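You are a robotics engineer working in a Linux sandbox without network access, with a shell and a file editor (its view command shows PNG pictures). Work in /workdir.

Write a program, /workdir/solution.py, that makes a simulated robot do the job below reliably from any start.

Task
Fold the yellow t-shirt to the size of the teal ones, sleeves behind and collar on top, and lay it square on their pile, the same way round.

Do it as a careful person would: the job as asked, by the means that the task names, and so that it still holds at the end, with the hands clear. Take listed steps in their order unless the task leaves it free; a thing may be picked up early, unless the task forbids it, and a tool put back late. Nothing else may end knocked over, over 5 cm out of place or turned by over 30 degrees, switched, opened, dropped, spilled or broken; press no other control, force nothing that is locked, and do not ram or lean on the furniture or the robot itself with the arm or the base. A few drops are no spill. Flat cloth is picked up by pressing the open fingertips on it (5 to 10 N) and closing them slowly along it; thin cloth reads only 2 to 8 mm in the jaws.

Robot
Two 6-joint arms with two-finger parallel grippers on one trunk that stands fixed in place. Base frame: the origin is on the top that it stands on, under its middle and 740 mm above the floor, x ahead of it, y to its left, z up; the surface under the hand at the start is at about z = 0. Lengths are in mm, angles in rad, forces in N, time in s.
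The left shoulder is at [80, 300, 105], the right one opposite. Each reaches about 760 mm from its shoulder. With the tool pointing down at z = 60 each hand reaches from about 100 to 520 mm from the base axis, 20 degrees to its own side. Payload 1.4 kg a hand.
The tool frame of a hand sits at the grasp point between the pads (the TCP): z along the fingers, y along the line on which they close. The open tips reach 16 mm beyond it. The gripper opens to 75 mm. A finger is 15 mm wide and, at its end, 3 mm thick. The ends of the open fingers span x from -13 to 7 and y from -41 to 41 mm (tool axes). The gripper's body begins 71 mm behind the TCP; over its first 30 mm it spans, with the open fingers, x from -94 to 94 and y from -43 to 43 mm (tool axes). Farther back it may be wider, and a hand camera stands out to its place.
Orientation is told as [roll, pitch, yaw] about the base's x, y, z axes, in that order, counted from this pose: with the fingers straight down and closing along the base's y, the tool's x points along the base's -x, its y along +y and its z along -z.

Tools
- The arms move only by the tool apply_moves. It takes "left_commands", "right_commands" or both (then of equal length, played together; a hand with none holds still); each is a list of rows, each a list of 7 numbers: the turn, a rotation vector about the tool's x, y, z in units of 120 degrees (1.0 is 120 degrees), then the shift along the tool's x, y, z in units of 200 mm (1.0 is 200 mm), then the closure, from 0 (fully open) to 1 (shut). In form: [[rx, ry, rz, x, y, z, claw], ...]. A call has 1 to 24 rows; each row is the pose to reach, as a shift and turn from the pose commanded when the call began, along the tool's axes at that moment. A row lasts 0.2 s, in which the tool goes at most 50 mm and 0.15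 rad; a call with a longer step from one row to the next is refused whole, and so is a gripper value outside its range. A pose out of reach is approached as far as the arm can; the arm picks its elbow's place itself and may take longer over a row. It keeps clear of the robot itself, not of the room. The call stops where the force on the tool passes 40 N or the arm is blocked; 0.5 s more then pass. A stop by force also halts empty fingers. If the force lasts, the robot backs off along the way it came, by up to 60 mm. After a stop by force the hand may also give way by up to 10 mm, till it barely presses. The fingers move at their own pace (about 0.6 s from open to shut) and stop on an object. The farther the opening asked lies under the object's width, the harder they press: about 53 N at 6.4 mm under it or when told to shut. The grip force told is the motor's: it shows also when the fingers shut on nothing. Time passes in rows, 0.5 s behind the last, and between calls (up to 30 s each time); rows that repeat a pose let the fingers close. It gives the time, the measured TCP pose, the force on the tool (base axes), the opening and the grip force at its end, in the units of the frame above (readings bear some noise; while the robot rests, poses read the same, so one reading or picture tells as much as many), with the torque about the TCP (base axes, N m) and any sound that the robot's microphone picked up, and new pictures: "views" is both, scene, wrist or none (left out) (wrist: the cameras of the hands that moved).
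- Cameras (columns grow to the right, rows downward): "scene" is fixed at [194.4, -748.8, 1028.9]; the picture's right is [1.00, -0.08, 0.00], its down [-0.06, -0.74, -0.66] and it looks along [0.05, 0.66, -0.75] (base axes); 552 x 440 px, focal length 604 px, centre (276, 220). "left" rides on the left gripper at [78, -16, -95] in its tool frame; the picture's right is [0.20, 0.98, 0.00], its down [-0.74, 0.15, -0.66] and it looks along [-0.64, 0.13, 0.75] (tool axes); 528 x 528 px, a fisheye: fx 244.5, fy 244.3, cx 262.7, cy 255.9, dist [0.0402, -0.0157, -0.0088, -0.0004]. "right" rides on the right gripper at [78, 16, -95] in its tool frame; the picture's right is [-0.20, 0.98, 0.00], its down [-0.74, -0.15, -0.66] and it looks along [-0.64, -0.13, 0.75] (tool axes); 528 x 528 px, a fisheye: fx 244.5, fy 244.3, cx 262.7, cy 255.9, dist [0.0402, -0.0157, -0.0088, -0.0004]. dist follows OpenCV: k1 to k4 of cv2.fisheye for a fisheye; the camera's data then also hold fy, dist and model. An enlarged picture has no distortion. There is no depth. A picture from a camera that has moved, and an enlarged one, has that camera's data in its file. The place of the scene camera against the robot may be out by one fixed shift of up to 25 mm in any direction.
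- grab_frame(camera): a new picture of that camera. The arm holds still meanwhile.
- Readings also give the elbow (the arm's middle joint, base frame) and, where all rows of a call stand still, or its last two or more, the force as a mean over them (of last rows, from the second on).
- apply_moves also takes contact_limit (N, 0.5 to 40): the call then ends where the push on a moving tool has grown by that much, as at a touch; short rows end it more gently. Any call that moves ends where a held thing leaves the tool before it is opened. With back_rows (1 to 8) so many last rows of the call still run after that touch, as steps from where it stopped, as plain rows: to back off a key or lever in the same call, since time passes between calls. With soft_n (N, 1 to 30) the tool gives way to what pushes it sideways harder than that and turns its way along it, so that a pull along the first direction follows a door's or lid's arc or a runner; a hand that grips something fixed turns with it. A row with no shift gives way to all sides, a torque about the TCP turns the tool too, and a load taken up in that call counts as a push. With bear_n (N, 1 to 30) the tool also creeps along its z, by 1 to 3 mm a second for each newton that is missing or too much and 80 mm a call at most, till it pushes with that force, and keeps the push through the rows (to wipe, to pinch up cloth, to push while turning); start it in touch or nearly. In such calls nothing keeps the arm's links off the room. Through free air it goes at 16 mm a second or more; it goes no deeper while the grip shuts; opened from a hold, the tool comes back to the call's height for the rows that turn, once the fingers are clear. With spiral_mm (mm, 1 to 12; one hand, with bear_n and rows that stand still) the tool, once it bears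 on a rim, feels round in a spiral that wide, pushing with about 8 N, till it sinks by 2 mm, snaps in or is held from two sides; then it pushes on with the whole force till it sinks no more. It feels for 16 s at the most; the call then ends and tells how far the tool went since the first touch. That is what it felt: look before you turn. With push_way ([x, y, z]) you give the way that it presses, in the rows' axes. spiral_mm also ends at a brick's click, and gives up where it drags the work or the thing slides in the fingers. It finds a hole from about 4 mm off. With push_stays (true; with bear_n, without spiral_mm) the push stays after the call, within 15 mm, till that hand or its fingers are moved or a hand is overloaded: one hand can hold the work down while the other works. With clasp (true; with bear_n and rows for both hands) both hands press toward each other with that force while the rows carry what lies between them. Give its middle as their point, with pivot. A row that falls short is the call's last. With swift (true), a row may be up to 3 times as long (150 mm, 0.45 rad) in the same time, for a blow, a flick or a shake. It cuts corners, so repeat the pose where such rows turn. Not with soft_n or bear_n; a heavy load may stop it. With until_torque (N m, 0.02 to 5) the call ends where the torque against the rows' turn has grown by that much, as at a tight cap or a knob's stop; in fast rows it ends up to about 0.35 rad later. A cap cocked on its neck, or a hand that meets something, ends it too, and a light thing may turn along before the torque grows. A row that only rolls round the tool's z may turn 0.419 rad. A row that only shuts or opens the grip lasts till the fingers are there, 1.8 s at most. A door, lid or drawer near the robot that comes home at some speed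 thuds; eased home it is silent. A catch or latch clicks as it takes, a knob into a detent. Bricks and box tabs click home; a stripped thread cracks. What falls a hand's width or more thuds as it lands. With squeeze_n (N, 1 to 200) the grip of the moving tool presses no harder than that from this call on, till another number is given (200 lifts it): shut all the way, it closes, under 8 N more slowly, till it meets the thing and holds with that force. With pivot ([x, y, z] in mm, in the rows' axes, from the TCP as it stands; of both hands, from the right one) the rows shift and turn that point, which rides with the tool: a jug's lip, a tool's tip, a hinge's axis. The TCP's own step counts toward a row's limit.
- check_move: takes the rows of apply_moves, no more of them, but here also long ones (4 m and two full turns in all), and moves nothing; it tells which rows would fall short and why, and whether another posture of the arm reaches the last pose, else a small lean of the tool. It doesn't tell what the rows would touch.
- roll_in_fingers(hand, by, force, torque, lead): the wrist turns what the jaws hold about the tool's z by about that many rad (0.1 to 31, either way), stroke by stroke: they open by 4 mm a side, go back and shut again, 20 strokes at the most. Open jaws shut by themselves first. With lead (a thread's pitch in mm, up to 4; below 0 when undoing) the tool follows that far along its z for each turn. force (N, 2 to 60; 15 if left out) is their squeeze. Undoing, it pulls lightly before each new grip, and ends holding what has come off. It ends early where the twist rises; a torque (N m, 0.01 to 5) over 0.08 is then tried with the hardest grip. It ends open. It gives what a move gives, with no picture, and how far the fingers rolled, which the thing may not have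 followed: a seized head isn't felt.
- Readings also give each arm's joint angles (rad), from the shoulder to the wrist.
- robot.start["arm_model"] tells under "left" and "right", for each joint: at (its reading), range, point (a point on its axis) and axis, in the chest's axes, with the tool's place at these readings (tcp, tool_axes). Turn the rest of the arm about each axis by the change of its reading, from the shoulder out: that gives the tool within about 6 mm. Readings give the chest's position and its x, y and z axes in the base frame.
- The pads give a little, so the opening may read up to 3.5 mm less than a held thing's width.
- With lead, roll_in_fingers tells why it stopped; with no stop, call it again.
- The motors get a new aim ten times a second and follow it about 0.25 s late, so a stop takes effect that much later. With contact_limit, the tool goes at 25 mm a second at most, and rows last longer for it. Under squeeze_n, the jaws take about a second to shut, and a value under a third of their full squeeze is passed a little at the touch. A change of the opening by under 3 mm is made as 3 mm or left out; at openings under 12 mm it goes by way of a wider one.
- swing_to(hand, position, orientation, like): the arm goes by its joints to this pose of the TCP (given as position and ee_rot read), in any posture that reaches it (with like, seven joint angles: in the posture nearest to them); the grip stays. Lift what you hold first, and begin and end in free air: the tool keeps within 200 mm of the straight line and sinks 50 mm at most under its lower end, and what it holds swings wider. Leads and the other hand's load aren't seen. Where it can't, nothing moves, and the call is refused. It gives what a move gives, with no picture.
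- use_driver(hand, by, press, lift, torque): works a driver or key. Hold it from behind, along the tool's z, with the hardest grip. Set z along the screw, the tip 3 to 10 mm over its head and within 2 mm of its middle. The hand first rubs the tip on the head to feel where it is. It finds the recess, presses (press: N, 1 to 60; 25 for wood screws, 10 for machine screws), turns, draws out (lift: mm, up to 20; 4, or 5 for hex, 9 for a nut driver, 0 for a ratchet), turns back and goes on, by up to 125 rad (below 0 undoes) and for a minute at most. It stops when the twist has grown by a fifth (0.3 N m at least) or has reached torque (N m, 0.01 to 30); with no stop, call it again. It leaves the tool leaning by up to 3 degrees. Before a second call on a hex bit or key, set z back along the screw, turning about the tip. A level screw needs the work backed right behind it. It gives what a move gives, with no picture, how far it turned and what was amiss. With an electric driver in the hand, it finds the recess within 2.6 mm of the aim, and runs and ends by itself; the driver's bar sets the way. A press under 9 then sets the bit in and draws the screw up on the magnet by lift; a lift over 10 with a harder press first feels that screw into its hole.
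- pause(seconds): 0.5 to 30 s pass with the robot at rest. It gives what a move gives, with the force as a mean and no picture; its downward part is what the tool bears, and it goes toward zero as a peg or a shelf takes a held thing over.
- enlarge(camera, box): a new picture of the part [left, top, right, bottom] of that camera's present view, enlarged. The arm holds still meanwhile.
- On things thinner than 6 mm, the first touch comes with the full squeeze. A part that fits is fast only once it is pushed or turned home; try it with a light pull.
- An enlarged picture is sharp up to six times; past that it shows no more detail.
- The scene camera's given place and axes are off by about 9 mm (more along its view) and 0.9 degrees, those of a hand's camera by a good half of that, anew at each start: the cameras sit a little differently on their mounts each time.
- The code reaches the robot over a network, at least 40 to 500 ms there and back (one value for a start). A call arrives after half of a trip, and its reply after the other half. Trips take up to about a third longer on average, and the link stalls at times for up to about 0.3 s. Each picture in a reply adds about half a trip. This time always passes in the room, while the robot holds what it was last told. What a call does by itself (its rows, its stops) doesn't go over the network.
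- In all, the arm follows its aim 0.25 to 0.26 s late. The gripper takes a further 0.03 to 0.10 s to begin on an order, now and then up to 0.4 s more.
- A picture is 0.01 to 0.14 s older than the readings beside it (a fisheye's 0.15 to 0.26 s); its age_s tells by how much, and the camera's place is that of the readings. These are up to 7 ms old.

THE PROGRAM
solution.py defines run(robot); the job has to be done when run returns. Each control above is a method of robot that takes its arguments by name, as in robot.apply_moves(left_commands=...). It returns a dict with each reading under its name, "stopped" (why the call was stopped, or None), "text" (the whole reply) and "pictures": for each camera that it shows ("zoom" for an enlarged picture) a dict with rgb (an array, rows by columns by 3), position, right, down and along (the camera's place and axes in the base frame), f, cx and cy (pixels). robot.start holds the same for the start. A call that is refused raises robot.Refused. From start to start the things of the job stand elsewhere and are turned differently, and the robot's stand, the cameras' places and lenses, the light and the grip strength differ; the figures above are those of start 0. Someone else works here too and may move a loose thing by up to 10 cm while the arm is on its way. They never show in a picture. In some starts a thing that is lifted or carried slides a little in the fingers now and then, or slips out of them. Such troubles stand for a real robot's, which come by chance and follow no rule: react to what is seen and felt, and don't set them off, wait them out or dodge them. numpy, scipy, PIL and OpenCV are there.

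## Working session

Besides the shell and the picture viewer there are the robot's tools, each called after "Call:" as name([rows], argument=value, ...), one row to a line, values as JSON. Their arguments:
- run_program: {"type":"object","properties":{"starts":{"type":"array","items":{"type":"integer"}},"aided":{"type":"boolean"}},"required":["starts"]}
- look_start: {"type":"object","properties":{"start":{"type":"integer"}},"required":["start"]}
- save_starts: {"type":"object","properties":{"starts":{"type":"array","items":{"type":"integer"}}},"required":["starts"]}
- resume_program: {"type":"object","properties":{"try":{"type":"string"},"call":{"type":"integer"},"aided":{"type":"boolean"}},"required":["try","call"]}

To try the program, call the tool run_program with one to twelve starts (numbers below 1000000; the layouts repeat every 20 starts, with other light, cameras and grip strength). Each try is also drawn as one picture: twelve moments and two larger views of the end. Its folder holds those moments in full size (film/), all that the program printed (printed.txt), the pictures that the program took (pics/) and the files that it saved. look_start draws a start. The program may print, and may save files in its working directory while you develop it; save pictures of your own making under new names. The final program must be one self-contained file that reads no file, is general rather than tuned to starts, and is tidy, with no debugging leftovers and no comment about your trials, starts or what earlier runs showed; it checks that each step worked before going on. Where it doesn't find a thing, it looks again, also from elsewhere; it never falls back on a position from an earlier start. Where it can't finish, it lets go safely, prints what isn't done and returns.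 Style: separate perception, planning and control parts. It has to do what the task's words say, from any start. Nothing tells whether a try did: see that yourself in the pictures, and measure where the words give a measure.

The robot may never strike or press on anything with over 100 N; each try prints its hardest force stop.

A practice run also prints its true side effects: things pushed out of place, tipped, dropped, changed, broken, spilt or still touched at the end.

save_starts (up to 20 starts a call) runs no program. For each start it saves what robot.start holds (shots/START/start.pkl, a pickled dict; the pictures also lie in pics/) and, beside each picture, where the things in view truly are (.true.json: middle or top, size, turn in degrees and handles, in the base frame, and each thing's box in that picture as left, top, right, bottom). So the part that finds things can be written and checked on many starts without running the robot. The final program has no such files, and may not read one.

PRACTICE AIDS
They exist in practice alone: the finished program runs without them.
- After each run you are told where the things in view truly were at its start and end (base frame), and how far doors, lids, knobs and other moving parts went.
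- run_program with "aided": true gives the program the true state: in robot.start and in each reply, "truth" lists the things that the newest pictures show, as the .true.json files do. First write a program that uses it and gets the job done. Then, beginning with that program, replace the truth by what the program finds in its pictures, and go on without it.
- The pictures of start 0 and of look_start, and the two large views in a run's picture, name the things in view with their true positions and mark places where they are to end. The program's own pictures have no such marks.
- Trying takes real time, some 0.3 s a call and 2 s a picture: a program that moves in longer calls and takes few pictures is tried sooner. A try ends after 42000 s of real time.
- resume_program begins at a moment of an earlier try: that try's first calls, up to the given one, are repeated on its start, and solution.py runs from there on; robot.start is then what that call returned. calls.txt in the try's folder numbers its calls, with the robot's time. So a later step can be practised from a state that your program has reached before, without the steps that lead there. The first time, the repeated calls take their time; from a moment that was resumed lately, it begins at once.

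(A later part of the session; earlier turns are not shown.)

```bash
cd /workdir; cat src/c_percept.py
```

```text
# --------------------------------------------------------------------------------------
# Perception: the shirt and the pile
# --------------------------------------------------------------------------------------

SHIRT_LENGTH, SHIRT_WIDTH, SLEEVE_REACH, NECK_REACH = 430.0, 322.0, 222.0, 54.0  # reaches: from its middle line
SHIRT_AREA = 140e3
PRINT_DROP, PRINT_AREA = 160.0, 3400.0  # the drop is from the collar's tips to the print's middle
PILE_TOP, PACKET_RISE = 51.0, 14.0  # the rise is that of a folded shirt's outline over what it lies on


class TopView:
    """Hand-camera pictures laid on a level plane, one cell for each CELL mm; rows run along x, columns along y."""

    CELL = 1.5
    CORNER = np.array([10.0, -480.0])
    SHAPE = (380, 800)

    def __init__(self, views, z=0.0, strict=False):
        """With strict, a cell counts as yellow only if it does in every view: tall folds then cast no false outline."""
        self.z, cells = z, self.place(np.stack(np.indices(self.SHAPE), -1))
        points = np.dstack([cells, np.full(self.SHAPE, z)])
        colours, weights = [], []
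        for view in views:
            pixels = view.project(points).astype(np.float32)
            seen = cv2.remap(view.hidden, pixels, None, cv2.INTER_NEAREST, borderValue=1) == 0
            colour = cv2.remap(view.rgb, pixels, None, cv2.INTER_LINEAR).astype(np.float32)
            grey = colour[seen & (np.ptp(colour, axis=2) < 0.3 * colour.max(2)) & (colour.min(2) > 90)]
            colours.append(colour / (np.median(grey, 0) if len(grey) > 500 else 200.0))
            rays = points - view.position
            weights.append(seen * (1e5 * np.abs(rays[..., 2]) / np.linalg.norm(rays, axis=2) ** 3) ** 2)
        colours, weights = np.array(colours), np.array(weights)
        self.seen = weights.sum(0) > 0
        self.colour = (colours * weights[..., None]).sum(0) / (weights.sum(0)[..., None] + 1e-12)
        self.yellow = self._yellow(self.colour)
        if strict:
            self.yellow = np.where(weights > 0, self._yellow(colours), self.yellow).min(0)

    @staticmethod
    def _yellow(colour):
        r, g, b = np.moveaxis(colour, -1, 0)
        return (np.minimum((r + g) / 2, r) - b) / (np.maximum(r, g) + 0.1)

    def place(self, cells):
        return self.CORNER + self.CELL * np.asarray(cells)

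    @cached_property
    def shirt(self):
        return self._shape(self.yellow, 0.3)

    @cached_property
    def pile(self):
        r, g, b = np.moveaxis(self.colour, -1, 0)
        return self._shape((np.minimum(g, 1.3 * b) - r - 2 * np.maximum(b - 1.15 * g, 0)) / (g + 0.1), 0.3)

    @cached_property
    def printed(self):
        """Places of the cells that show the red print on the shirt's chest."""
        r, g, _ = np.moveaxis(self.colour, -1, 0)
        cloth, hue = self._cloth(3), g / (r + 1e-3)
        red = cloth & (hue < 0.84 * np.median(hue[cloth])) & (r > 0.55 * np.median(r[cloth]))
        return self.place(np.argwhere(red & (cv2.blur(red.astype(np.float32), (21, 21)) > 0.08)))

    @property
    def print_share(self):
        return len(self.printed) * self.CELL ** 2 / PRINT_AREA

    def print_middle(self, axis):
        axes = np.c_[axis, across(axis)]
        return axes @ np.percentile(self.printed @ axes, [1, 99], axis=0).mean(0)

    def change_since(self, earlier, spots):
        """The area that has turned from shirt to table since an earlier view, or near the spots the other way."""
        bare = self.seen & (self.yellow < 0.15) & (self.colour.min(2) > 0.55)
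        clear = cv2.dilate(earlier._cloth(1).astype(np.uint8), np.ones((29, 29))) == 0
        covered = self.place(np.argwhere(self._cloth(3) & clear & earlier.seen))
        near = np.linalg.norm(covered[:, None] - spots, axis=2).min(1) < 55
        return (np.count_nonzero(bare & earlier._cloth(21)) + np.count_nonzero(near)) * self.CELL ** 2

    def _cloth(self, margin):
        return cv2.erode((self.yellow > 0.3).astype(np.uint8), np.ones((margin, margin))) > 0

    def _shape(self, score, level):
        """The largest patch where the score passes the level, or None."""
        mask = (cv2.GaussianBlur(score.astype(np.float32), (0, 0), 0.7) > level).astype(np.uint8)
        mask = cv2.morphologyEx(mask, cv2.MORPH_CLOSE, np.ones((3, 3)))
        contours = cv2.findContours(mask, cv2.RETR_EXTERNAL, cv2.CHAIN_APPROX_NONE)[0]
        largest = max(contours, key=cv2.contourArea, default=None)
        if largest is None or cv2.contourArea(largest) * self.CELL ** 2 < 5000:
            return None
        return Outline(self.place(largest[:, 0, ::-1]))


class Outline:
    """A closed outline, counter-clockwise, with a point every STEP mm."""

    STEP = 2.0

    def __init__(self, points):
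        points = gaussian_filter1d(np.asarray(points, float), 1.2, axis=0, mode="wrap")
        signed = np.sum(across(points) * np.roll(points, -1, 0)) / 2
        points = np.vstack([points, points[:1]])[::1 if signed > 0 else -1]
        gone = np.r_[0, np.cumsum(np.linalg.norm(np.diff(points, axis=0), axis=1))]
        self.points = np.array([np.interp(np.arange(0, gone[-1], self.STEP), gone, c) for c in points.T]).T
        self.normals = -across(unit(np.roll(self.points, -3, 0) - np.roll(self.points, 3, 0)))
        self.area = abs(signed)

    def depth(self, point):
        """How far inside the outline a point lies; negative outside."""
        return cv2.pointPolygonTest(self.points.astype(np.float32), tuple(map(float, point)), True)

    def corners(self, reach=22.0, widest=2.2):
        """Convex corners: their tip and the way into the cloth."""
        k = round(reach / self.STEP)
        ahead, behind = (unit(np.roll(self.points, s, 0) - self.points) for s in (-k, k))
        angle = np.arctan2((across(ahead) * behind).sum(1), (ahead * behind).sum(1)) % (2 * math.pi)
        tips = np.nonzero((angle == minimum_filter1d(angle, k + 1, mode="wrap")) & (angle < widest))[0]
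        return [(self.points[i], unit(ahead[i] + behind[i])) for i in tips]

    def exit(self, origin, way):
        """How far a ray from inside runs till it last leaves the outline."""
        offset = self.points - origin
        side, along = offset @ across(way), offset @ way
        crossings = along[(side * np.roll(side, 1) <= 0) & (along > 0)]
        return crossings.max(initial=0.0)

    def side(self, outward):
        """The straight side that faces about that way: its middle, its outward normal and its length."""
        facing = self.normals @ outward
        points = self.points[facing >= min(np.sort(facing)[-8], 0.8)]
        normals = np.array([direction(heading(outward) + a) for a in np.linspace(-0.35, 0.35, 71)])
        offsets = points @ normals.T
        support = (np.abs(offsets[:, None] - offsets[::3]) < 3).sum(0)
        i, j = np.unravel_index(support.argmax(), support.shape)
        points = points[np.abs(offsets[:, j] - offsets[3 * i, j]) < 4]
        normal = np.linalg.svd(points - points.mean(0))[2][1]
        return points.mean(0), normal * np.sign(normal @ outward), len(points) * self.STEP


@dataclass
class Oblong:
    """A flat piece of cloth: the middle of its lower end, the way to its collar, its length and its width."""
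    foot: np.ndarray
    axis: np.ndarray
    length: float
    width: float

    def at(self, along, leftward=0.0):
        return self.foot + along * self.axis + leftward * across(self.axis)

    def measure(self, points):
        """How far along and how far leftward points lie."""
        return (points - self.foot) @ np.c_[self.axis, across(self.axis)]


@dataclass
class Half(Oblong):
    """The shirt folded across, collar on top; its foot is on the fold."""
    hem: float  # how far from the fold the lower layers reach, beside the right shoulder


def oblong_of(outline, axis):
    """Fits the two long sides and the lower end of an outline whose collar lies about that way."""
    (a, normal_a, length_a), (b, normal_b, length_b) = (outline.side(s * across(axis)) for s in (1, -1))
    axis = -across(unit(normal_a * length_a - normal_b * length_b))
    end = outline.side(-axis)[0]
    foot = (a + b) / 2 + (end - (a + b) / 2) @ axis * axis
    return Oblong(foot, axis, np.percentile((outline.points - foot) @ axis, 99.5), (a - b) @ across(axis))


def pile_of(outline):
    """The top one of the folded shirts, if it shows whole; its collar is at the end with the notch."""
    if outline is None:
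        return None
    box = cv2.boxPoints(cv2.minAreaRect(outline.points.astype(np.float32))).astype(float)
    lengthwise = max(box[1] - box[0], box[2] - box[1], key=np.linalg.norm)
    notches = {s: outline.depth(box.mean(0) + s * lengthwise / 2) for s in (1, -1)}
    pile = oblong_of(outline, unit(lengthwise) * min(notches, key=notches.get))
    whole = pile.width > 0.45 * SHIRT_WIDTH and pile.length > 0.45 * SHIRT_LENGTH
    return pile if whole and outline.area > 0.88 * pile.width * pile.length else None


def hems_of(outline, slack):
    """Straight edges of about the hem's length between two square corners, as oblongs of no length."""
    found = []
    for (a, into_a), (b, into_b) in itertools.permutations(outline.corners(reach=40.0, widest=2.1), 2):
        width, along = np.linalg.norm(b - a), unit(b - a)
        inward = across(along)
        if abs(width + 8 - SHIRT_WIDTH) > slack or min(into_a @ (inward + along), into_b @ (inward - along)) < 1.25:
            continue
        if max(abs(outline.depth(p)) for p in np.linspace(a, b, 12)) < 0.55 * slack:
            found.append(Oblong((a + b) / 2, inward, 0.0, width))
    return found


def flat_of(top, axis):
    """The shirt, if it lies flat and face up with its collar about that way.

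    Its place is taken from the print and the side seams, since the hem may curl."""
    if top.shirt.area < 0.83 * SHIRT_AREA or top.print_share < 0.7:
        return None
    axis = oblong_of(top.shirt, axis).axis
    foot = top.print_middle(axis) + (PRINT_DROP - SHIRT_LENGTH) * axis
    left, right = (top.shirt.exit(foot + 0.45 * SHIRT_LENGTH * axis, s * across(axis)) for s in (1, -1))
    if abs(left + right - SHIRT_WIDTH) > 28:
        return None
    return Oblong(foot + (left - right) / 2 * across(axis), axis, SHIRT_LENGTH, left + right)


def half_of(top, axis):
    """The shirt, if it lies neatly folded across with its collar about that way."""
    middle, outward, width = top.shirt.side(-axis)
    if top.print_share < 0.7 or width < 0.75 * SHIRT_WIDTH:
        return None
    half = Half(middle, -outward, 0.0, width, 0.0)
    along, leftward = half.measure(top.print_middle(half.axis))
    if abs(leftward) > 8:
        half.foot = half.at(0.0, leftward)
    half.length, half.hem = along + PRINT_DROP, top.shirt.exit(half.at(0.0, -0.37 * SHIRT_WIDTH), half.axis)
    return half if max(abs(2 * reach - SHIRT_LENGTH) for reach in (half.length, half.hem)) < 36 else None


def faults_of(top, pile):
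    """What keeps the folded shirt on the pile from being neat, in words."""
    if top.shirt is None or top.print_share < 0.7:
        return ["its front does not lie on top of the pile"]
    offsets = pile.measure(top.shirt.points) - (pile.length / 2, 0.0)
    outward = np.array([[1, 0], [-1, 0], [0, 1], [0, -1]])
    reaches, facing = offsets @ outward.T, pile.measure(pile.foot + top.shirt.normals) @ outward.T
    edges = np.array([np.percentile(reach[way >= min(way.max(), 0.7)], 60) for reach, way in zip(reaches.T, facing.T)])
    excess = edges - np.repeat([pile.length + 4, pile.width + 7], 2) / 2
    collar = pile.measure(top.print_middle(pile.axis)) + (PRINT_DROP - pile.length / 2, 0.0)
    checks = {"its edges are off the pile's": np.abs(excess).max() > 19 or top.pile is not None,
              "its size is not the pile's": np.abs(excess[::2] + excess[1::2]).max() > 19,
              "a part of it sticks out": (reaches.max(0) - edges).max() > 15,
              "it is not square": top.shirt.area < 0.88 * edges[:2].sum() * edges[2:].sum(),
              "its collar is out of place": max(abs(collar[0] - edges[0]), abs(collar[1] - edges[2:] @ (0.5, -0.5))) > 24}
    return [fault for fault, found in checks.items() if found]
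```

```bash
cd /workdir; cat src/e_motion.py src/f_plan.py
```

```text
# --------------------------------------------------------------------------------------
# Planning: arm paths
# --------------------------------------------------------------------------------------

ROLL_LIMIT = 1.95
HOVER = 45.0
WRIST_LENGTH = 170.0
SAFE_GAP = 28.0
EITHER_WAY = (0.0, 0.3, -0.3, 0.6, -0.6)
TOWARD_CORNERS = (0.0, -0.25, 0.3, 0.6, 0.9)

# An arm's hull as rods: link (upper arm, forearm, wrist, tool), both ends in that link's axes, radius.
HULL = np.array([[0, -5, 0, -5, -5, 0, 260, 50], [1, -75, 45, 5, -60, 0, 250, 50],
                 [2, 20, -5, 0, 75, 0, -55, 30], [2, 75, 5, -80, -10, 5, -60, 30],
                 [3, -35, -25, -140, -95, 0, -110, 6], [3, -100, 25, -60, 85, -35, -110, 5],
                 [3, 95, -5, -105, 55, -10, -160, 4], [3, -10, 10, 20, -60, -5, -100, 5],
                 [3, -90, -45, -65, -15, 55, -65, 7], [3, -15, -50, -70, 0, -20, 16, 5],
                 [3, 5, 40, -60, -5, 30, 16, 4]])
BALLS = np.linspace(HULL[:, 1:4], HULL[:, 4:7], 5, axis=1).reshape(-1, 3)
BALL_LINKS, BALL_RADII = np.repeat(HULL[:, 0], 5), np.repeat(HULL[:, 7], 5)
BALL_BODY = (BALL_LINKS == 2) | (BALL_LINKS == 3) & (BALLS[:, 2] < -50)


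def hull(arm, q):
    """Centres of the balls that cover an arm in this posture."""
    shoulder, elbow, knuckle, _, tcp, tool = arm.chain(q)
    turn = about(2, -arm.side * q[0])
    pitches = np.cumsum(q[1:4]) - (0, 0, math.pi)
    axes = np.array([turn @ about(1, pitch) for pitch in pitches] + [tool]) * (1, arm.side, 1)
    return np.array([shoulder, elbow, knuckle, tcp])[BALL_LINKS] + np.einsum("nij,nj->ni", axes[BALL_LINKS], BALLS)


def gap_between(left, right):
    """The least gap between two arms' hulls, over any number of moments."""
    squares = (left ** 2).sum(-1)[..., None] + (right ** 2).sum(-1)[..., None, :] - 2 * left @ right.swapaxes(-1, -2)
    return (np.sqrt(np.maximum(squares, 0)) - BALL_RADII[:, None] - BALL_RADII).min()


def gap_to_trunk(arm, balls):
    """The least gap of the wrist and hand to the trunk's pole and to the arm's own shoulder."""
    outer, radii = balls[..., BALL_LINKS > 1, :], BALL_RADII[BALL_LINKS > 1]
    pole = np.linalg.norm(outer[..., :2], axis=-1) - 35
    shoulder = np.hypot(np.linalg.norm(outer[..., :2] - arm.base, axis=-1), np.maximum(outer[..., 2] - 200, 0)) - 40
    return (np.minimum(pole, shoulder) - radii).min()


def gap_to_pile(pile, balls):
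    """The least gap of the wrist and hand, fingers aside, to the pile."""
    offsets = balls[..., BALL_BODY, :2] - pile.at(pile.length / 2)
    beside = np.abs(offsets @ np.c_[pile.axis, across(pile.axis)]) - (pile.length / 2 + 10, pile.width / 2 + 10)
    outside = np.maximum(np.concatenate([beside, balls[..., BALL_BODY, 2:] - PILE_TOP], -1), 0)
    return (np.linalg.norm(outside, axis=-1) - BALL_RADII[BALL_BODY]).min()


def sweep(arm, points, yaws, leans):
    """Joint path through dense points. The tool keeps the given leans, but for what reach demands on top.

    Also returns the path's cost."""
    radial = unit(points[:, :2] - arm.base)
    extra = 0.06 * np.arange(-12, 37)
    cost = 100 * arm.reach(points[:, None], attitude(yaws[:, None], leans[:, None] + extra[:, None] * radial[:, None]))[1]
    cost += 0.04 * np.abs(extra) * (1 + 20 * (points[:, 2:] < points[-1, 2] + 15))
    change = 10 * (extra[:, None] - extra) ** 2
    total, back = 1e6 * np.abs(extra), []
    for row in cost[1:]:
        options = total + change
        back.append(options.argmin(1))
        total = options.min(1) + row
    chosen = [total.argmin()]
    for step in reversed(back):
        chosen.append(step[chosen[-1]])
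    smooth = np.convolve(np.pad(extra[chosen[::-1]], 1, "edge"), np.ones(3) / 3, "valid")
    path, strain = arm.reach(points, attitude(yaws, leans + smooth[:, None] * radial))
    return path, 0.02 * total.min() + 100 * max(strain.max() - 0.03, 0)


@dataclass
class Bar:
    """The line between the two hands' fingertips, as a station on their way."""
    middle: np.ndarray
    z: float
    heading: float  # from the right hand to the left
    span: float
    pace: float = 0.8  # on the way here
    rest: int = 0  # rows to wait here
    tilt: float = 0.0  # how far the fingers point to the bar's right

    @classmethod
    def between(cls, points, z, **more):
        line = points[LEFT] - points[RIGHT]
        return cls((points[LEFT] + points[RIGHT]) / 2, z, heading(line), float(np.linalg.norm(line)), **more)

    def end(self, hand):
        return np.asarray(self.middle) + direction(self.heading) * self.span / (2 if hand == LEFT else -2)


class Course:
    """Joint paths for both hands from a pinch at the first station through all the others.

    The jaws close across the bar, or turned from that by as small a swerve as reach and the other arm allow."""

    def __init__(self, kinematics, stations, pile, swerves):
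        self.kinematics, self.stations, self.pile = kinematics, stations, pile
        table = np.array([[*s.middle, s.z, s.heading, s.span, s.tilt] for s in stations])
        table[:, 3] = np.unwrap(table[:, 3])
        lengths = np.linalg.norm(np.diff(table, axis=0) * (1, 1, 1, 200, 0.5, 100), axis=1)
        counts = np.ceil(lengths / 18 + 1e-6).astype(int)
        self.marks = np.r_[0, np.cumsum(counts)]
        self.table = np.array([np.interp(np.arange(self.marks[-1] + 1), self.marks, column) for column in table.T]).T
        options = [list(self._options(hand, choice)) for hand, choice in zip(HANDS, swerves)]
        self.cost, best = math.inf, None
        for left, right in sorted(itertools.product(*options), key=lambda pair: pair[0][0] + pair[1][0]):
            if left[0] + right[0] >= self.cost:
                break
            gap = gap_between(left[3], right[3])
            cost = left[0] + right[0] + max(SAFE_GAP + 10 - gap, 0) ** 2 / 100
            if cost < self.cost:
                self.cost, self.gap, best = cost, gap, (left, right)
        if self.cost > 12:
            raise OutOfReach("the hands cannot take the cloth that way")
        self.paths = {hand: option[1] for hand, option in zip(HANDS, best)}
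        self.hover = {hand: option[2] for hand, option in zip(HANDS, best)}

    def _options(self, hand, swerves):
        """Yields cost, path, hovering posture and hull along the way for each way to hold this hand."""
        arm, table = self.kinematics[hand], self.table
        along = direction(table[:, 3]).T
        inward, tilts = along * (-1 if hand == LEFT else 1), -across(along) * table[:, 5:]
        points = np.c_[table[:, :2] - inward * table[:, 4:5] / 2, table[:, 2]]
        settled = np.clip(np.arange(len(points)) / 8, 0, 1)[:, None]
        aloft = np.interp(np.arange(len(points)), (self.marks[1], len(points) / 2), (0, 1))
        for flip, swerve, spread in itertools.product((0, math.pi), swerves, (0.0, 0.3, 0.6)):
            yaw = table[0, 3] + flip + (swerve if hand == LEFT else -swerve)
            leans = np.linspace(-0.75, 0.75, 31)[:, None] * direction(yaw)
            axes = attitude(yaw, leans)
            hovers, strain = arm.reach(points[0] + HOVER * UP, axes)
            strain += arm.reach(points[0], axes)[1]
            k = np.argmin(100 * strain + np.linalg.norm(leans - spread * inward[0], axis=1))
            if strain[k] > 0.02:
                continue
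            wished = (1 - settled) * leans[k] + settled * spread * inward + tilts
            azimuth = arm.azimuth(points[:, :2] - 0.5 * WRIST_LENGTH * wished)
            roll = wrap(yaw - azimuth[0]) + table[:, 3] - table[0, 3] - (azimuth - azimuth[0])
            limit = ROLL_LIMIT + (1 - settled[:, 0]) * max(abs(roll[0]) - ROLL_LIMIT, 0)
            for twist in (0.0, 0.5, -0.5):
                held = np.clip(roll + twist * aloft, -limit, limit)
                path, cost = sweep(arm, points, azimuth + held, wished)
                balls = np.array([hull(arm, q) for q in (hovers[k], *path[::3], path[-1])])
                cost += 2 * swerve ** 2 + 1.5 * (leans[k] ** 2).sum() + 0.3 * spread + 2 * (roll - held)[-1] ** 2
                for gap in gap_to_trunk(arm, balls), gap_to_pile(self.pile, balls):
                    cost += max(SAFE_GAP - gap, 0) ** 2 / 100
                yield cost, path, hovers[k], balls

    def leg(self, k):
        """The paths from station k - 1 to station k."""
        return {hand: path[self.marks[k - 1] + 1:self.marks[k] + 1] for hand, path in self.paths.items()}

    def way_to(self, k, postures):
        """The paths, forward or back, from the place nearest to these postures to station k."""
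        here = np.argmin(sum(np.abs(self.paths[hand] - postures[hand]).sum(1) for hand in HANDS))
        places = np.linspace(here, self.marks[k], abs(here - self.marks[k]) + 1).round().astype(int)
        return {hand: path[places] for hand, path in self.paths.items()}

    def narrow(self, span):
        """Keeps the hands from parting by more than this span."""
        shifts = np.c_[direction(self.table[:, 3]).T, np.zeros(len(self.table))] * np.maximum(self.table[:, 4:5] - span, 0)
        for hand, arm in self.kinematics.items():
            places, axes = map(np.array, zip(*map(arm.forward, self.paths[hand])))
            self.paths[hand] = arm.inverse(places + shifts * (-0.5 if hand == LEFT else 0.5), axes)


def free_way(kinematics, starts, goals, park):
    """Postures to pass, along straight lines in joint space, so that the arms keep clear and the hands stay high."""
    def margin(way):
        hulls, lowest = {}, math.inf
        for hand, arm in kinematics.items():
            stops = [posture[hand] for posture in (starts, *way)]
            path = np.vstack([np.linspace(a, b, 12) for a, b in zip(stops, stops[1:])])
            hulls[hand] = np.array([hull(arm, q) for q in path])
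            heights = hulls[hand][:, BALL_LINKS == 3, 2].min(1)
            lowest = min(lowest, heights.min() - min(heights[0], heights[-1], 90) + SAFE_GAP + 10,
                         gap_to_trunk(arm, hulls[hand]) + 10)
        return min(lowest, gap_between(hulls[LEFT], hulls[RIGHT]))

    ways = [[goals]]
    for first, second in (HANDS, HANDS[::-1]):
        ways.append([{first: goals[first], second: starts[second]}, goals])
    for first, second in (HANDS, HANDS[::-1]):
        aside = {first: starts[first], second: park}
        ways.append([aside, {first: goals[first], second: park}, goals])
    margins = []
    for way in ways:
        margins.append(margin(way))
        if margins[-1] > SAFE_GAP - 5:
            break
    return ways[int(np.argmax(margins))]


# --------------------------------------------------------------------------------------
# Planning: the moves of the fold, as stations of the bar between the hands
# --------------------------------------------------------------------------------------

SPREAD, TURN, FLATTEN, HALVE, STACK = "spread", "turn", "flatten", "halve", "stack"
TOUCH, SKIM = 2.0, 7.0  # heights of the fingertips when pinching and when letting go
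SLANT = 1.24  # the bar's heading where the flat shirt fits between the arms' feet, the pile and the table's edge
STACK_OPENING, STACK_ROWS, STACK_FORCE, STACK_INSETS, STACK_SKEW = 60.0, 3, 8.0, (8.0, 10.0), 0.0
STACK_TILT, STACK_DRAG, STACK_STROKE, STACK_SLACK, FOLD_AT = 0.3, 50.0, 45.0, 4.0, 216.0


@dataclass
class Move:
    """Pinching the shirt with both hands at the first station, and laying it down at the last but one.

    The way to the last station is a stroke with opened fingers, which smooths the pinched pleats."""
    kind: str
    stations: list
    axis: np.ndarray  # the way to the collar afterwards
    swerves: tuple = (EITHER_WAY, EITHER_WAY)
    opening: float = 36.0
    closing_rows: int = 4
    force: float = 8.0


def lifted(grip):
    return [grip, replace(grip, z=grip.z + 28, pace=0.5)]


def put_down(last, onward, stroke):
    return [replace(last, rest=1), replace(last, middle=last.middle + stroke * onward, pace=0.3)]


def draw_out(span, edge):
    """Hangs the shirt by its upper part, then draws it over the table's front edge, which leaves the hem there."""
    return [Bar((420, 170), 360, 1.5, min(span, 380), 1.0, 1), Bar((470, 170), 360, 1.5, span, 1.0, 2),
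            Bar((edge + 20, 170), 330, 1.5, span, 1.0), Bar((edge + 20, 170), 210, 1.5, span, 1.0),
            Bar((400, 180), 100, 1.5, span, 0.7), Bar((240, 195), 35, 1.47, span, 0.7),
            *put_down(Bar(np.array([175.0, 200.0]), 12, 1.45, span - 15, 0.7), direction(math.pi), 1.0)]


def spread(points, edge):
    """Spreads the shirt by two far corners; on a loose heap these are the cuffs."""
    grip = Bar.between(dict(zip(HANDS, points)), TOUCH)
    aloft = Bar(grip.middle + (40, 0), 200, 0.8 * grip.heading + 0.3, max(grip.span, 280), 1.0)
    return Move(SPREAD, [*lifted(grip), aloft, *draw_out(2 * SLEEVE_REACH + 21, edge)], direction(math.pi))


def unfold(top, axis, floor, edge):
    """Spreads a badly folded shirt again by its shoulders, which are found from the print."""
    chest, reach = top.print_middle(axis) + (PRINT_DROP - 50) * axis, 80.0
    if floor == 0:
        chest, reach = chest - 15 * axis, 115.0
    grip = Bar(chest, floor + TOUCH + 2, heading(across(axis)) % math.pi, 2 * reach)
    aloft = Bar((chest + (400, 140)) / 2, 330, grip.heading, grip.span, 0.8)
    return Move(SPREAD, [*lifted(grip), replace(grip, z=250.0), aloft, *draw_out(grip.span + 10, edge)], direction(math.pi))


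def hem_grip(hem, left_first, edge):
    """Pinch points at the hem's corners; left_first gives the left hand the corner to the left of the axis."""
    side = (hem.width / 2 - 12) * (1 if left_first else -1)
    points = np.minimum([hem.at(12, side), hem.at(12, -side)], (edge - 15, math.inf))
    grip = Bar.between(dict(zip(HANDS, points)), TOUCH)
    return replace(grip, heading=1.5 + wrap(grip.heading - 1.5))


def turn(grip):
    """Lays the hem down a quarter turn round, where the hands can take each other's corner."""
    span, high, last = grip.span, np.array([385.0, 225.0]), -0.15
    stations = [*lifted(grip), Bar((high + grip.middle) / 2, 230, grip.heading - 0.2, span, 1.0),
                Bar(high, 450, 0.8, span, 1.0, 2), Bar(high - 10, 290, 0.55, span, 1.0),
                Bar((350, 120), 120, 0.2, span, 0.8),
                *put_down(Bar(np.array([332.0, 25.0]), SKIM, last, span, 0.7), direction(last - math.pi / 2), 20.0)]
    return Move(TURN, stations, direction(last + math.pi / 2), (TOWARD_CORNERS, TOWARD_CORNERS))


def flatten(grip, edge):
    """Hangs the shirt by its hem and draws it over the table's front edge till it lies flat, collar away."""
    span, axis = grip.span + 6, direction(SLANT - math.pi / 2)
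    stations = [*lifted(grip), Bar((grip.middle + (400, 140)) / 2, 230, (grip.heading + 1.5) / 2, span, 1.0),
                Bar((440, 140), 470, 1.5, span, 1.0), Bar((edge + 35, 140), 440, 1.5, span, 1.0, 2),
                Bar((edge + 35, 140), 250, 1.5, span, 1.0), Bar((400, 165), 130, 1.38, span, 0.8),
                Bar((260, 210), 50, SLANT, span, 0.7),
                *put_down(Bar(np.array([166.0, 240.0]), SKIM, SLANT, grip.span, 0.6), -axis, 20.0)]
    return Move(FLATTEN, stations, axis, (TOWARD_CORNERS, TOWARD_CORNERS), closing_rows=6)


def halve(shirt, edge):
    """Lifts the shirt at the waist, so that the hem's half falls behind, and draws both halves flat, collar up."""
    side, axis = shirt.width / 2 - 8, direction(SLANT - math.pi / 2)
    grip = Bar.between({LEFT: shirt.at(FOLD_AT, side), RIGHT: shirt.at(FOLD_AT, -side)}, TOUCH)
    span = grip.span + 4
    stations = [*lifted(grip), replace(grip, middle=grip.middle + (50, 0), z=200, span=span),
                Bar((edge + 25, 150), 250, 1.45, span, 0.8, 2), Bar((edge + 25, 150), 130, 1.45, span, 0.7),
                Bar((400, 180), 60, 1.33, span, 0.7), Bar((300, 205), 30, SLANT, span, 0.6),
                *put_down(Bar(np.array([230.0, 225.0]), SKIM + 2, SLANT, grip.span, 0.6), -axis, 30.0)]
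    return Move(HALVE, stations, axis)


def stack(half, pile):
    """Hangs the halved shirt from its right side's fold line, so that this side and its sleeve fall behind.

    Then lays the left side on the pile going one way, and the middle over it coming back.
    The left hand holds the fold; the right one has a finger on each half, where the hem shows beside the shoulder."""
    width, bite = pile.width + 7, 16.0  # the bite is how far the folded edge ends up beyond the fingers
    ends = STACK_INSETS[0], min(half.hem, half.length) - STACK_INSETS[1]
    grip = Bar.between({LEFT: half.at(ends[0], -width / 2 + STACK_SKEW), RIGHT: half.at(ends[1], -width / 2)}, TOUCH + 2)
    grip.heading %= 2 * math.pi
    span, along = grip.span - STACK_SLACK, (pile.length - max(half.hem, half.length)) / 2 + np.mean(ends)
    hang, upright = width / 2 + SLEEVE_REACH + 2, width - bite + 2

    def over(leftward, height, pace, rest=0, tilt=0.0):
        return Bar(pile.at(along, leftward), PILE_TOP + height, heading(-pile.axis), span, pace, rest, tilt)

    stations = [*lifted(grip), Bar(grip.middle + (30, 20), 170, grip.heading - 0.2, span),
                Bar((330, 110), hang + 10, 1.9, span, 1.0, 1), Bar((330, 40), hang + PILE_TOP, 0.8, span, 1.0),
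                over(width / 2 - (hang - upright) - STACK_DRAG, hang, 0.8, 3), over(width / 2, upright, 0.5, 1),
                over(0.0, upright / 2 + 5, 0.5, tilt=STACK_TILT / 2),
                *put_down(over(bite - width / 2, SKIM + 8, 0.5, tilt=STACK_TILT), -across(pile.axis), STACK_STROKE)]
    return Move(STACK, stations, pile.axis, ((0.0, 0.3, -0.3), (0.0, -0.2)), STACK_OPENING, STACK_ROWS, STACK_FORCE)


def moves_for(top, last, pile, edge):
    """Yields the moves that fit what is seen after the last move, those that get furthest first."""
    kind, axis = (last.kind, last.axis) if last else (None, direction(math.pi))
    if kind == FLATTEN and (flat := flat_of(top, axis)):
        yield halve(flat, edge)
    if kind == HALVE and (half := half_of(top, axis)):
        yield stack(half, pile)
    if kind in (HALVE, STACK):
        if top.print_share > 0.4:
            yield unfold(top, axis, PILE_TOP + PACKET_RISE if kind == STACK else 0.0, edge)
    elif top.shirt.area > (0.75 if kind == FLATTEN else 0.45) * SHIRT_AREA:
        face_up = kind == TURN or top.print_share > 0.45
        hems = hems_of(top.shirt, 30.0) + hems_of(top.shirt, 50.0)
        for hem in sorted(hems, key=lambda hem: hem.axis @ axis < 0.7)[:1]:
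            for grip, move in ((hem_grip(hem, face_up, edge), lambda grip: flatten(grip, edge)),
                               (hem_grip(hem, not face_up, edge), turn)):
                if abs(grip.heading - 1.5) < 2.1:
                    yield move(grip)
    points = [tip + 16 * inward for tip, inward in top.shirt.corners() if tip[0] < edge - 10]
    for pair in sorted(itertools.combinations(points, 2), key=lambda pair: -math.dist(*pair))[:6]:
        yield spread(sorted(pair, key=lambda point: -point[1]), edge)
```

```bash
cd /workdir; cat src/g_control.py src/h_skills.py src/i_job.py
```

```text
# --------------------------------------------------------------------------------------
# Control
# --------------------------------------------------------------------------------------

class Arms:
    """Plays joint paths on the two arms. Paths are queued as rows and sent together."""

    ROW_STEP, ROW_TURN, ROWS_PER_CALL = 47.0, 0.14, 24

    def __init__(self, robot):
        self.robot, self.reply = robot, robot.start
        chest = np.array(robot.start["chest position"])
        self.kinematics = {hand: Kinematics(robot.start["arm_model"][hand], chest) for hand in HANDS}
        self.sent = {hand: self.readings(hand) for hand in HANDS}
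        self.rows = {hand: [np.r_[self.sent[hand], FULL_OPENING]] for hand in HANDS}  # readings to reach, opening
        self.swift = False
        self.in_step = False  # whether self.sent is exactly what the robot was last told

    def readings(self, hand):
        return np.array(self.reply[hand + "_joint angles"])[JOINTS]

    def tip(self, hand):
        """Where the fingertips are."""
        arm = self.kinematics[hand]
        return arm.tip(arm.true_angles(self.readings(hand)))

    def width(self, hand):
        return self.reply[hand + "_gripper_width"]

    def aims(self):
        """The joint angles at the end of what is queued."""
        return {hand: arm.true_angles(self.rows[hand][-1][:6]) for hand, arm in self.kinematics.items()}

    def queue(self, paths, pace=1.0, opening=None, least=1):
        """Adds rows along dense joint paths of equal length; pace 1 is the fastest plain move."""
        paths = {hand: np.array([self.rows[hand][-1][:6], *map(self.kinematics[hand].readings_for, path)])
                 for hand, path in paths.items()}
        effort = 1e-6
        for hand, path in paths.items():
            places, axes = map(np.array, zip(*map(self.kinematics[hand].nominal.forward, path)))
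            turns = Rotation.from_matrix(axes[:-1].transpose(0, 2, 1) @ axes[1:]).magnitude()
            steps = np.linalg.norm(np.diff(places, axis=0), axis=1)
            effort = np.maximum(effort, np.maximum(steps / (self.ROW_STEP * pace),
                                                   turns / (self.ROW_TURN * max(pace, 1))))
        effort = np.r_[0, np.cumsum(effort)]
        share = np.linspace(0, 1, max(math.ceil(effort[-1]), least) + 1)[1:]
        for hand in HANDS:
            last = self.rows[hand][-1]
            rows = np.tile(last, (len(share), 1))
            if hand in paths:
                rows[:, :6] = np.array([np.interp(share * effort[-1], effort, joint) for joint in paths[hand].T]).T
                if opening is not None:
                    rows[:, 6] += share * (opening - last[6])
            self.rows[hand] += list(rows)
        self.swift |= pace > 1

    def wait(self, rows):
        for hand in HANDS:
            self.rows[hand] += self.rows[hand][-1:] * rows

    def travel(self, goals, pace=2.4, opening=None, least=1):
        """Goes to postures along straight lines in joint space."""
        aims = self.aims()
        self.queue({hand: np.linspace(aims[hand], q, 17)[1:] for hand, q in goals.items()}, pace, opening, least)

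    def shift(self, shifts, pace=0.5, opening=None, least=1):
        """Shifts the fingertips a short way; the tools lean outward where reach demands it."""
        paths = {}
        for hand, q in self.aims().items():
            if hand in shifts:
                arm = self.kinematics[hand]
                yaw, lean = yaw_and_lean(arm.forward(q)[1])
                points = arm.tip(q) + np.linspace(0, 1, 9)[:, None] * shifts[hand]
                azimuth = arm.azimuth(points)
                roll = wrap(yaw - azimuth[0])
                yaws = azimuth + np.clip(roll + azimuth[0] - azimuth, min(roll, -ROLL_LIMIT), max(roll, ROLL_LIMIT))
                paths[hand] = sweep(arm, points, yaws, np.tile(lean, (9, 1)))[0][1:]
        self.queue(paths, pace, opening, least)

    def send(self, views=None):
        """Plays what is queued; raises Trouble where that is cut short."""
        queued, self.rows = self.rows, {hand: rows[-1:] for hand, rows in self.rows.items()}
        swift, self.swift = self.swift, False
        count = len(queued[LEFT]) - 1
        for part in np.array_split(np.arange(1, count + 1), math.ceil(count / self.ROWS_PER_CALL)):
            call = {hand + "_commands": [self._command(hand, queued[hand][k]) for k in part] for hand in HANDS}
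            if views and part[-1] == count:
                call["views"] = views
            try:
                self.reply = self.robot.apply_moves(swift=swift, **call)
            except self.robot.Refused as refusal:
                self._lose_step(f"a move was refused: {refusal}")
            self.sent = {hand: queued[hand][part[-1]][:6] for hand in HANDS}
            if self.reply["stopped"]:
                self._lose_step(self.reply["stopped"])
            if "out of reach" in self.reply["text"]:
                self.in_step = False
                if max(np.linalg.norm(arm.tip(self.readings(hand)) - arm.tip(self.sent[hand]))
                       for hand, arm in self.kinematics.items()) > 50:
                    self._lose_step("a hand fell short of its aim")

    def _lose_step(self, why):
        """Drops the rest of the path, so that the next one starts from where the arms are."""
        self.in_step = False
        for hand in HANDS:
            self.sent[hand] = self.readings(hand)
            self.rows[hand] = [np.r_[self.sent[hand], self.width(hand) if self.width(hand) > 15 else 0.0]]
        raise Trouble(why)

    def _command(self, hand, row):
        (place, axes), (goal, goal_axes) = map(self.kinematics[hand].nominal.forward, (self.sent[hand], row[:6]))
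        turn = Rotation.from_matrix(axes.T @ goal_axes).as_rotvec() / math.radians(120)
        closure = float(np.clip(1 - row[6] / FULL_OPENING, 0, 1))
        return [*turn.tolist(), *(axes.T @ (goal - place) / 200).tolist(), closure]

    def fall_in_step(self):
        """Repeats the present aim as an absolute command, so that later relative ones start from a known pose."""
        for hand in HANDS:
            place, axes = self.kinematics[hand].nominal.forward(self.sent[hand])
            try:
                self.reply = self.robot.swing_to(hand=hand, position=place.tolist(), orientation=to_rpy(axes).tolist())
            except self.robot.Refused:
                return
        self.in_step = True


PARK = np.array([-0.6, -0.3, 1.3, 1.4, 1.57, 0.0])
OWN_SIDE_VIEWS = np.array([[-0.2, -0.25, 1.95, 1.32, 1.11, 0.83], [-0.08, -0.08, 0.71, 1.44, 1.12, 1.94]])
CROSS_VIEWS = np.array([[1.17, -0.26, 2.11, 1.24, 2.22, -1.47], [1.0, 0.19, 1.5, 0.54, 1.16, -0.72],
                        [0.98, 0.17, 1.37, 1.31, 1.28, 1.48], [0.87, 0.21, 0.65, 1.2, 1.46, 1.93]])
SHIRT_VIEW = {LEFT: np.array([-0.25, -0.08, 0.71, 1.44, 1.12, 1.94]), RIGHT: CROSS_VIEWS[-1]}
PILE_VIEW = {LEFT: SHIRT_VIEW[LEFT], RIGHT: OWN_SIDE_VIEWS[-1]}
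OTHER_VIEW = {LEFT: SHIRT_VIEW[RIGHT], RIGHT: SHIRT_VIEW[LEFT]}


class Skills:
    """Looking, pinching, carrying and letting go."""

    HELD = 1.0  # the least opening of shut jaws with cloth in them
    FREE_PLACE = np.array([310.0, 220.0])

    def __init__(self, robot):
        self.arms = Arms(robot)
        self.kinematics = self.arms.kinematics
        self.calibration = None

    def calibrate(self):
        """Takes the calibration's pictures and returns the share of them that agree with its solution."""
        arms, self.calibration = self.arms, Calibration(self.kinematics)
        for hand, arm in self.kinematics.items():
            self.calibration.add_fingertips(View(arms.robot.start, hand, arm))
        postures = [{hand: view for hand in HANDS} for view in OWN_SIDE_VIEWS]
        for hand, other in (HANDS, HANDS[::-1]):
            postures += [{hand: view, other: PARK} for view in CROSS_VIEWS]
        wide, others = [], []
        for posture in postures:
            arms.travel({hand: self.kinematics[hand].true_angles(q) for hand, q in posture.items()}, opening=0.0)
            arms.wait(3)
            arms.send(views="wrist")
            for hand, q in posture.items():
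                if q is not PARK:
                    (wide if q[2] < 1.0 else others).append(View(arms.reply, hand, self.kinematics[hand]))
        arms.fall_in_step()
        return self.calibration.solve(wide, others)

    def _go(self, goals, opening):
        for posture in free_way(self.kinematics, self.arms.aims(), goals, PARK):
            self.arms.travel(posture, opening=opening)

    def _views(self, rows):
        self.arms.wait(rows)
        self.arms.send(views="wrist")
        return [self.calibration.view(self.arms.reply, hand) for hand in HANDS]

    def look(self, posture):
        """The left and the right camera's view from this posture."""
        self._go({hand: self.kinematics[hand].true_angles(q) for hand, q in posture.items()}, 0.0)
        views = self._views(3)
        if not self.arms.in_step:
            self.arms.fall_in_step()
        return views

    def hover(self, course, opening):
        """Brings the open hands down to just over the pinch points, and returns the views from there."""
        high = {}
        for hand, arm in self.kinematics.items():
            yaw, lean = yaw_and_lean(arm.forward(course.hover[hand])[1])
            points = arm.tip(course.hover[hand]) + np.linspace(0, 90, 6)[:, None] * UP
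            high[hand] = sweep(arm, points, np.full(6, yaw), np.tile(lean, (6, 1)))[0][-1]
        self._go(high, opening)
        self.arms.travel(course.hover, pace=1.2)
        return self._views(2)

    def pinch(self, course, force, rows):
        """Presses the open fingertips on the cloth, by aiming as far under it as the arms give, and closes them."""
        arms = self.arms
        touch = {hand: path[0] for hand, path in course.paths.items()}
        give = {hand: self.kinematics[hand].give(q, -force * UP) for hand, q in touch.items()}
        arms.travel({hand: 0.72 * touch[hand] + 0.28 * course.hover[hand] for hand in HANDS}, pace=0.5)
        arms.travel(touch, pace=0.16)
        for depth, pace in (0.3, 0.16), (1.0, 0.35):
            arms.travel({hand: touch[hand] + depth * give[hand] for hand in HANDS}, pace=pace)
        arms.wait(2)
        arms.travel({hand: touch[hand] + 0.8 * give[hand] for hand in HANDS}, pace=1, opening=0.0, least=rows)
        arms.wait(2)
        arms.send()
        arms.travel(touch, pace=1)
        self._check_hold("caught no cloth")

    def _check_hold(self, fault):
        for hand in HANDS:
            if self.arms.width(hand) < self.HELD:
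                raise Trouble(f"the {hand} hand {fault}")

    def carry(self, course):
        """Follows the course to where the cloth is laid down, and checks the hold wherever it rests."""
        arms = self.arms
        for k, station in enumerate(course.stations[1:-1], 1):
            arms.queue(course.leg(k), station.pace)
            if station.rest:
                arms.wait(station.rest)
                arms.send()
                self._check_hold("lost the cloth")
                span = math.dist(*map(arms.tip, HANDS))
                if span < station.span - 40:
                    course.narrow(span + 10)

    def lay_off(self, course):
        """Lets go, and strokes the pinched pleats flat along the course's last leg."""
        arms, last = self.arms, len(course.stations) - 1
        arms.travel(arms.aims(), pace=1, opening=28.0)
        arms.wait(1)
        arms.queue(course.leg(last), course.stations[last].pace)
        self._rise()

    def break_off(self, course):
        """Goes along the course to where the cloth first hangs free, and sets it down on the free part of the table."""
        arms = self.arms
        hanging = next(k for k, station in enumerate(course.stations) if station.rest)
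        station = course.stations[hanging]
        arms.queue(course.way_to(hanging, arms.aims()), 0.8)
        goal = replace(station, middle=self.FREE_PLACE, span=min(station.span, 280.0))
        arms.shift({hand: at_height(goal.end(hand) - station.end(hand), 0.0) for hand in HANDS}, pace=0.8)
        arms.shift({hand: (40 - station.z) * UP for hand in HANDS}, pace=0.8)
        arms.send()

    def let_go(self):
        self.arms.travel(self.arms.aims(), pace=1, opening=36.0)
        self.arms.wait(1)
        self._rise()
        self.arms.send()

    def _rise(self):
        self.arms.shift({hand: 30 * UP for hand in HANDS}, pace=0.4)
        self.arms.shift({hand: np.array([25.0, 0.0, 90.0]) for hand in HANDS}, pace=1)


# --------------------------------------------------------------------------------------
# The job
# --------------------------------------------------------------------------------------

class Job:
    """Looks, makes the move that fits what it sees, and looks again, till the shirt lies neatly on the pile."""

    ROUNDS = 18
    ROUNDS_TO_REFOLD = 6

    def __init__(self, robot):
        self.skills = Skills(robot)
        self.last = None  # the move that left the shirt as it lies, if that is known
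        self.pile = None
        self.changes = 0  # how often in a row the shirt seemed to have been moved

    def do(self):
        """Returns the faults that the shirt on the pile still has; raises Trouble if it does not get there."""
        if not any(self.skills.calibrate() > 0.6 for _ in range(3)):
            raise Hopeless("the cameras could not be calibrated")
        for rounds_left in range(self.ROUNDS, -1, -1):
            try:
                top = None
                if self.last and self.last.kind == STACK:
                    top = TopView(self.skills.look(PILE_VIEW)[1:], PILE_TOP + PACKET_RISE)
                    faults = faults_of(top, self.pile)
                    if not faults or rounds_left < self.ROUNDS_TO_REFOLD:
                        return faults
                    print("Folding the shirt again, as", " and ".join(faults))
                elif self.last is None or self.last.kind == HALVE:
                    self.find_pile()
                if rounds_left:
                    self.make_move(top if top and top.shirt else self.find_shirt())
            except Hopeless:
                raise
            except Trouble as trouble:
                print("Looking again, as", trouble)
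                self.skills.let_go()
        raise Hopeless("too many moves went wrong")

    def find_pile(self):
        for posture in PILE_VIEW, OTHER_VIEW, SHIRT_VIEW:
            for view in reversed(self.skills.look(posture)):
                if pile := pile_of(TopView([view], PILE_TOP - 3).pile):
                    self.pile = pile
                    return
        if self.pile is None:
            raise Hopeless("the pile is not to be seen")

    def find_shirt(self):
        for posture in SHIRT_VIEW, PILE_VIEW, OTHER_VIEW:
            views = self.skills.look(posture)
            top = TopView(views, 3.0) if self.last else TopView(views, 0.0, strict=True)
            if top.shirt:
                return top
        raise Hopeless("the shirt is not to be seen")

    def plan(self, top):
        for move in moves_for(top, self.last, self.pile, self.skills.calibration.table_edge[0]):
            with suppress(OutOfReach):
                return move, Course(self.skills.kinematics, move.stations, self.pile, move.swerves)
        raise Hopeless("the hands cannot take the shirt as it lies")

    def make_move(self, top):
        move, course = self.plan(top)
        skills, grip = self.skills, move.stations[0]
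        now = TopView(skills.hover(course, move.opening), top.z)
        if self.changes < 2 and now.change_since(top, [grip.end(hand) for hand in HANDS]) > 400:
            self.changes += 1
            raise Trouble("the shirt has been moved")
        self.changes = 0
        skills.pinch(course, move.force, move.closing_rows)
        self.last = None
        try:
            skills.carry(course)
        except Trouble:
            skills.break_off(course)
            raise
        skills.lay_off(course)
        self.last = move


def run(robot):
    job = Job(robot)
    try:
        faults = job.do()
    except Trouble as trouble:
        with suppress(Trouble):
            job.skills.let_go()
        print(f"Not done: the shirt is not folded on the pile, as {trouble}.")
    else:
        print(f"Not done: the shirt is on the pile, but {' and '.join(faults)}." if faults else "Done.")
```

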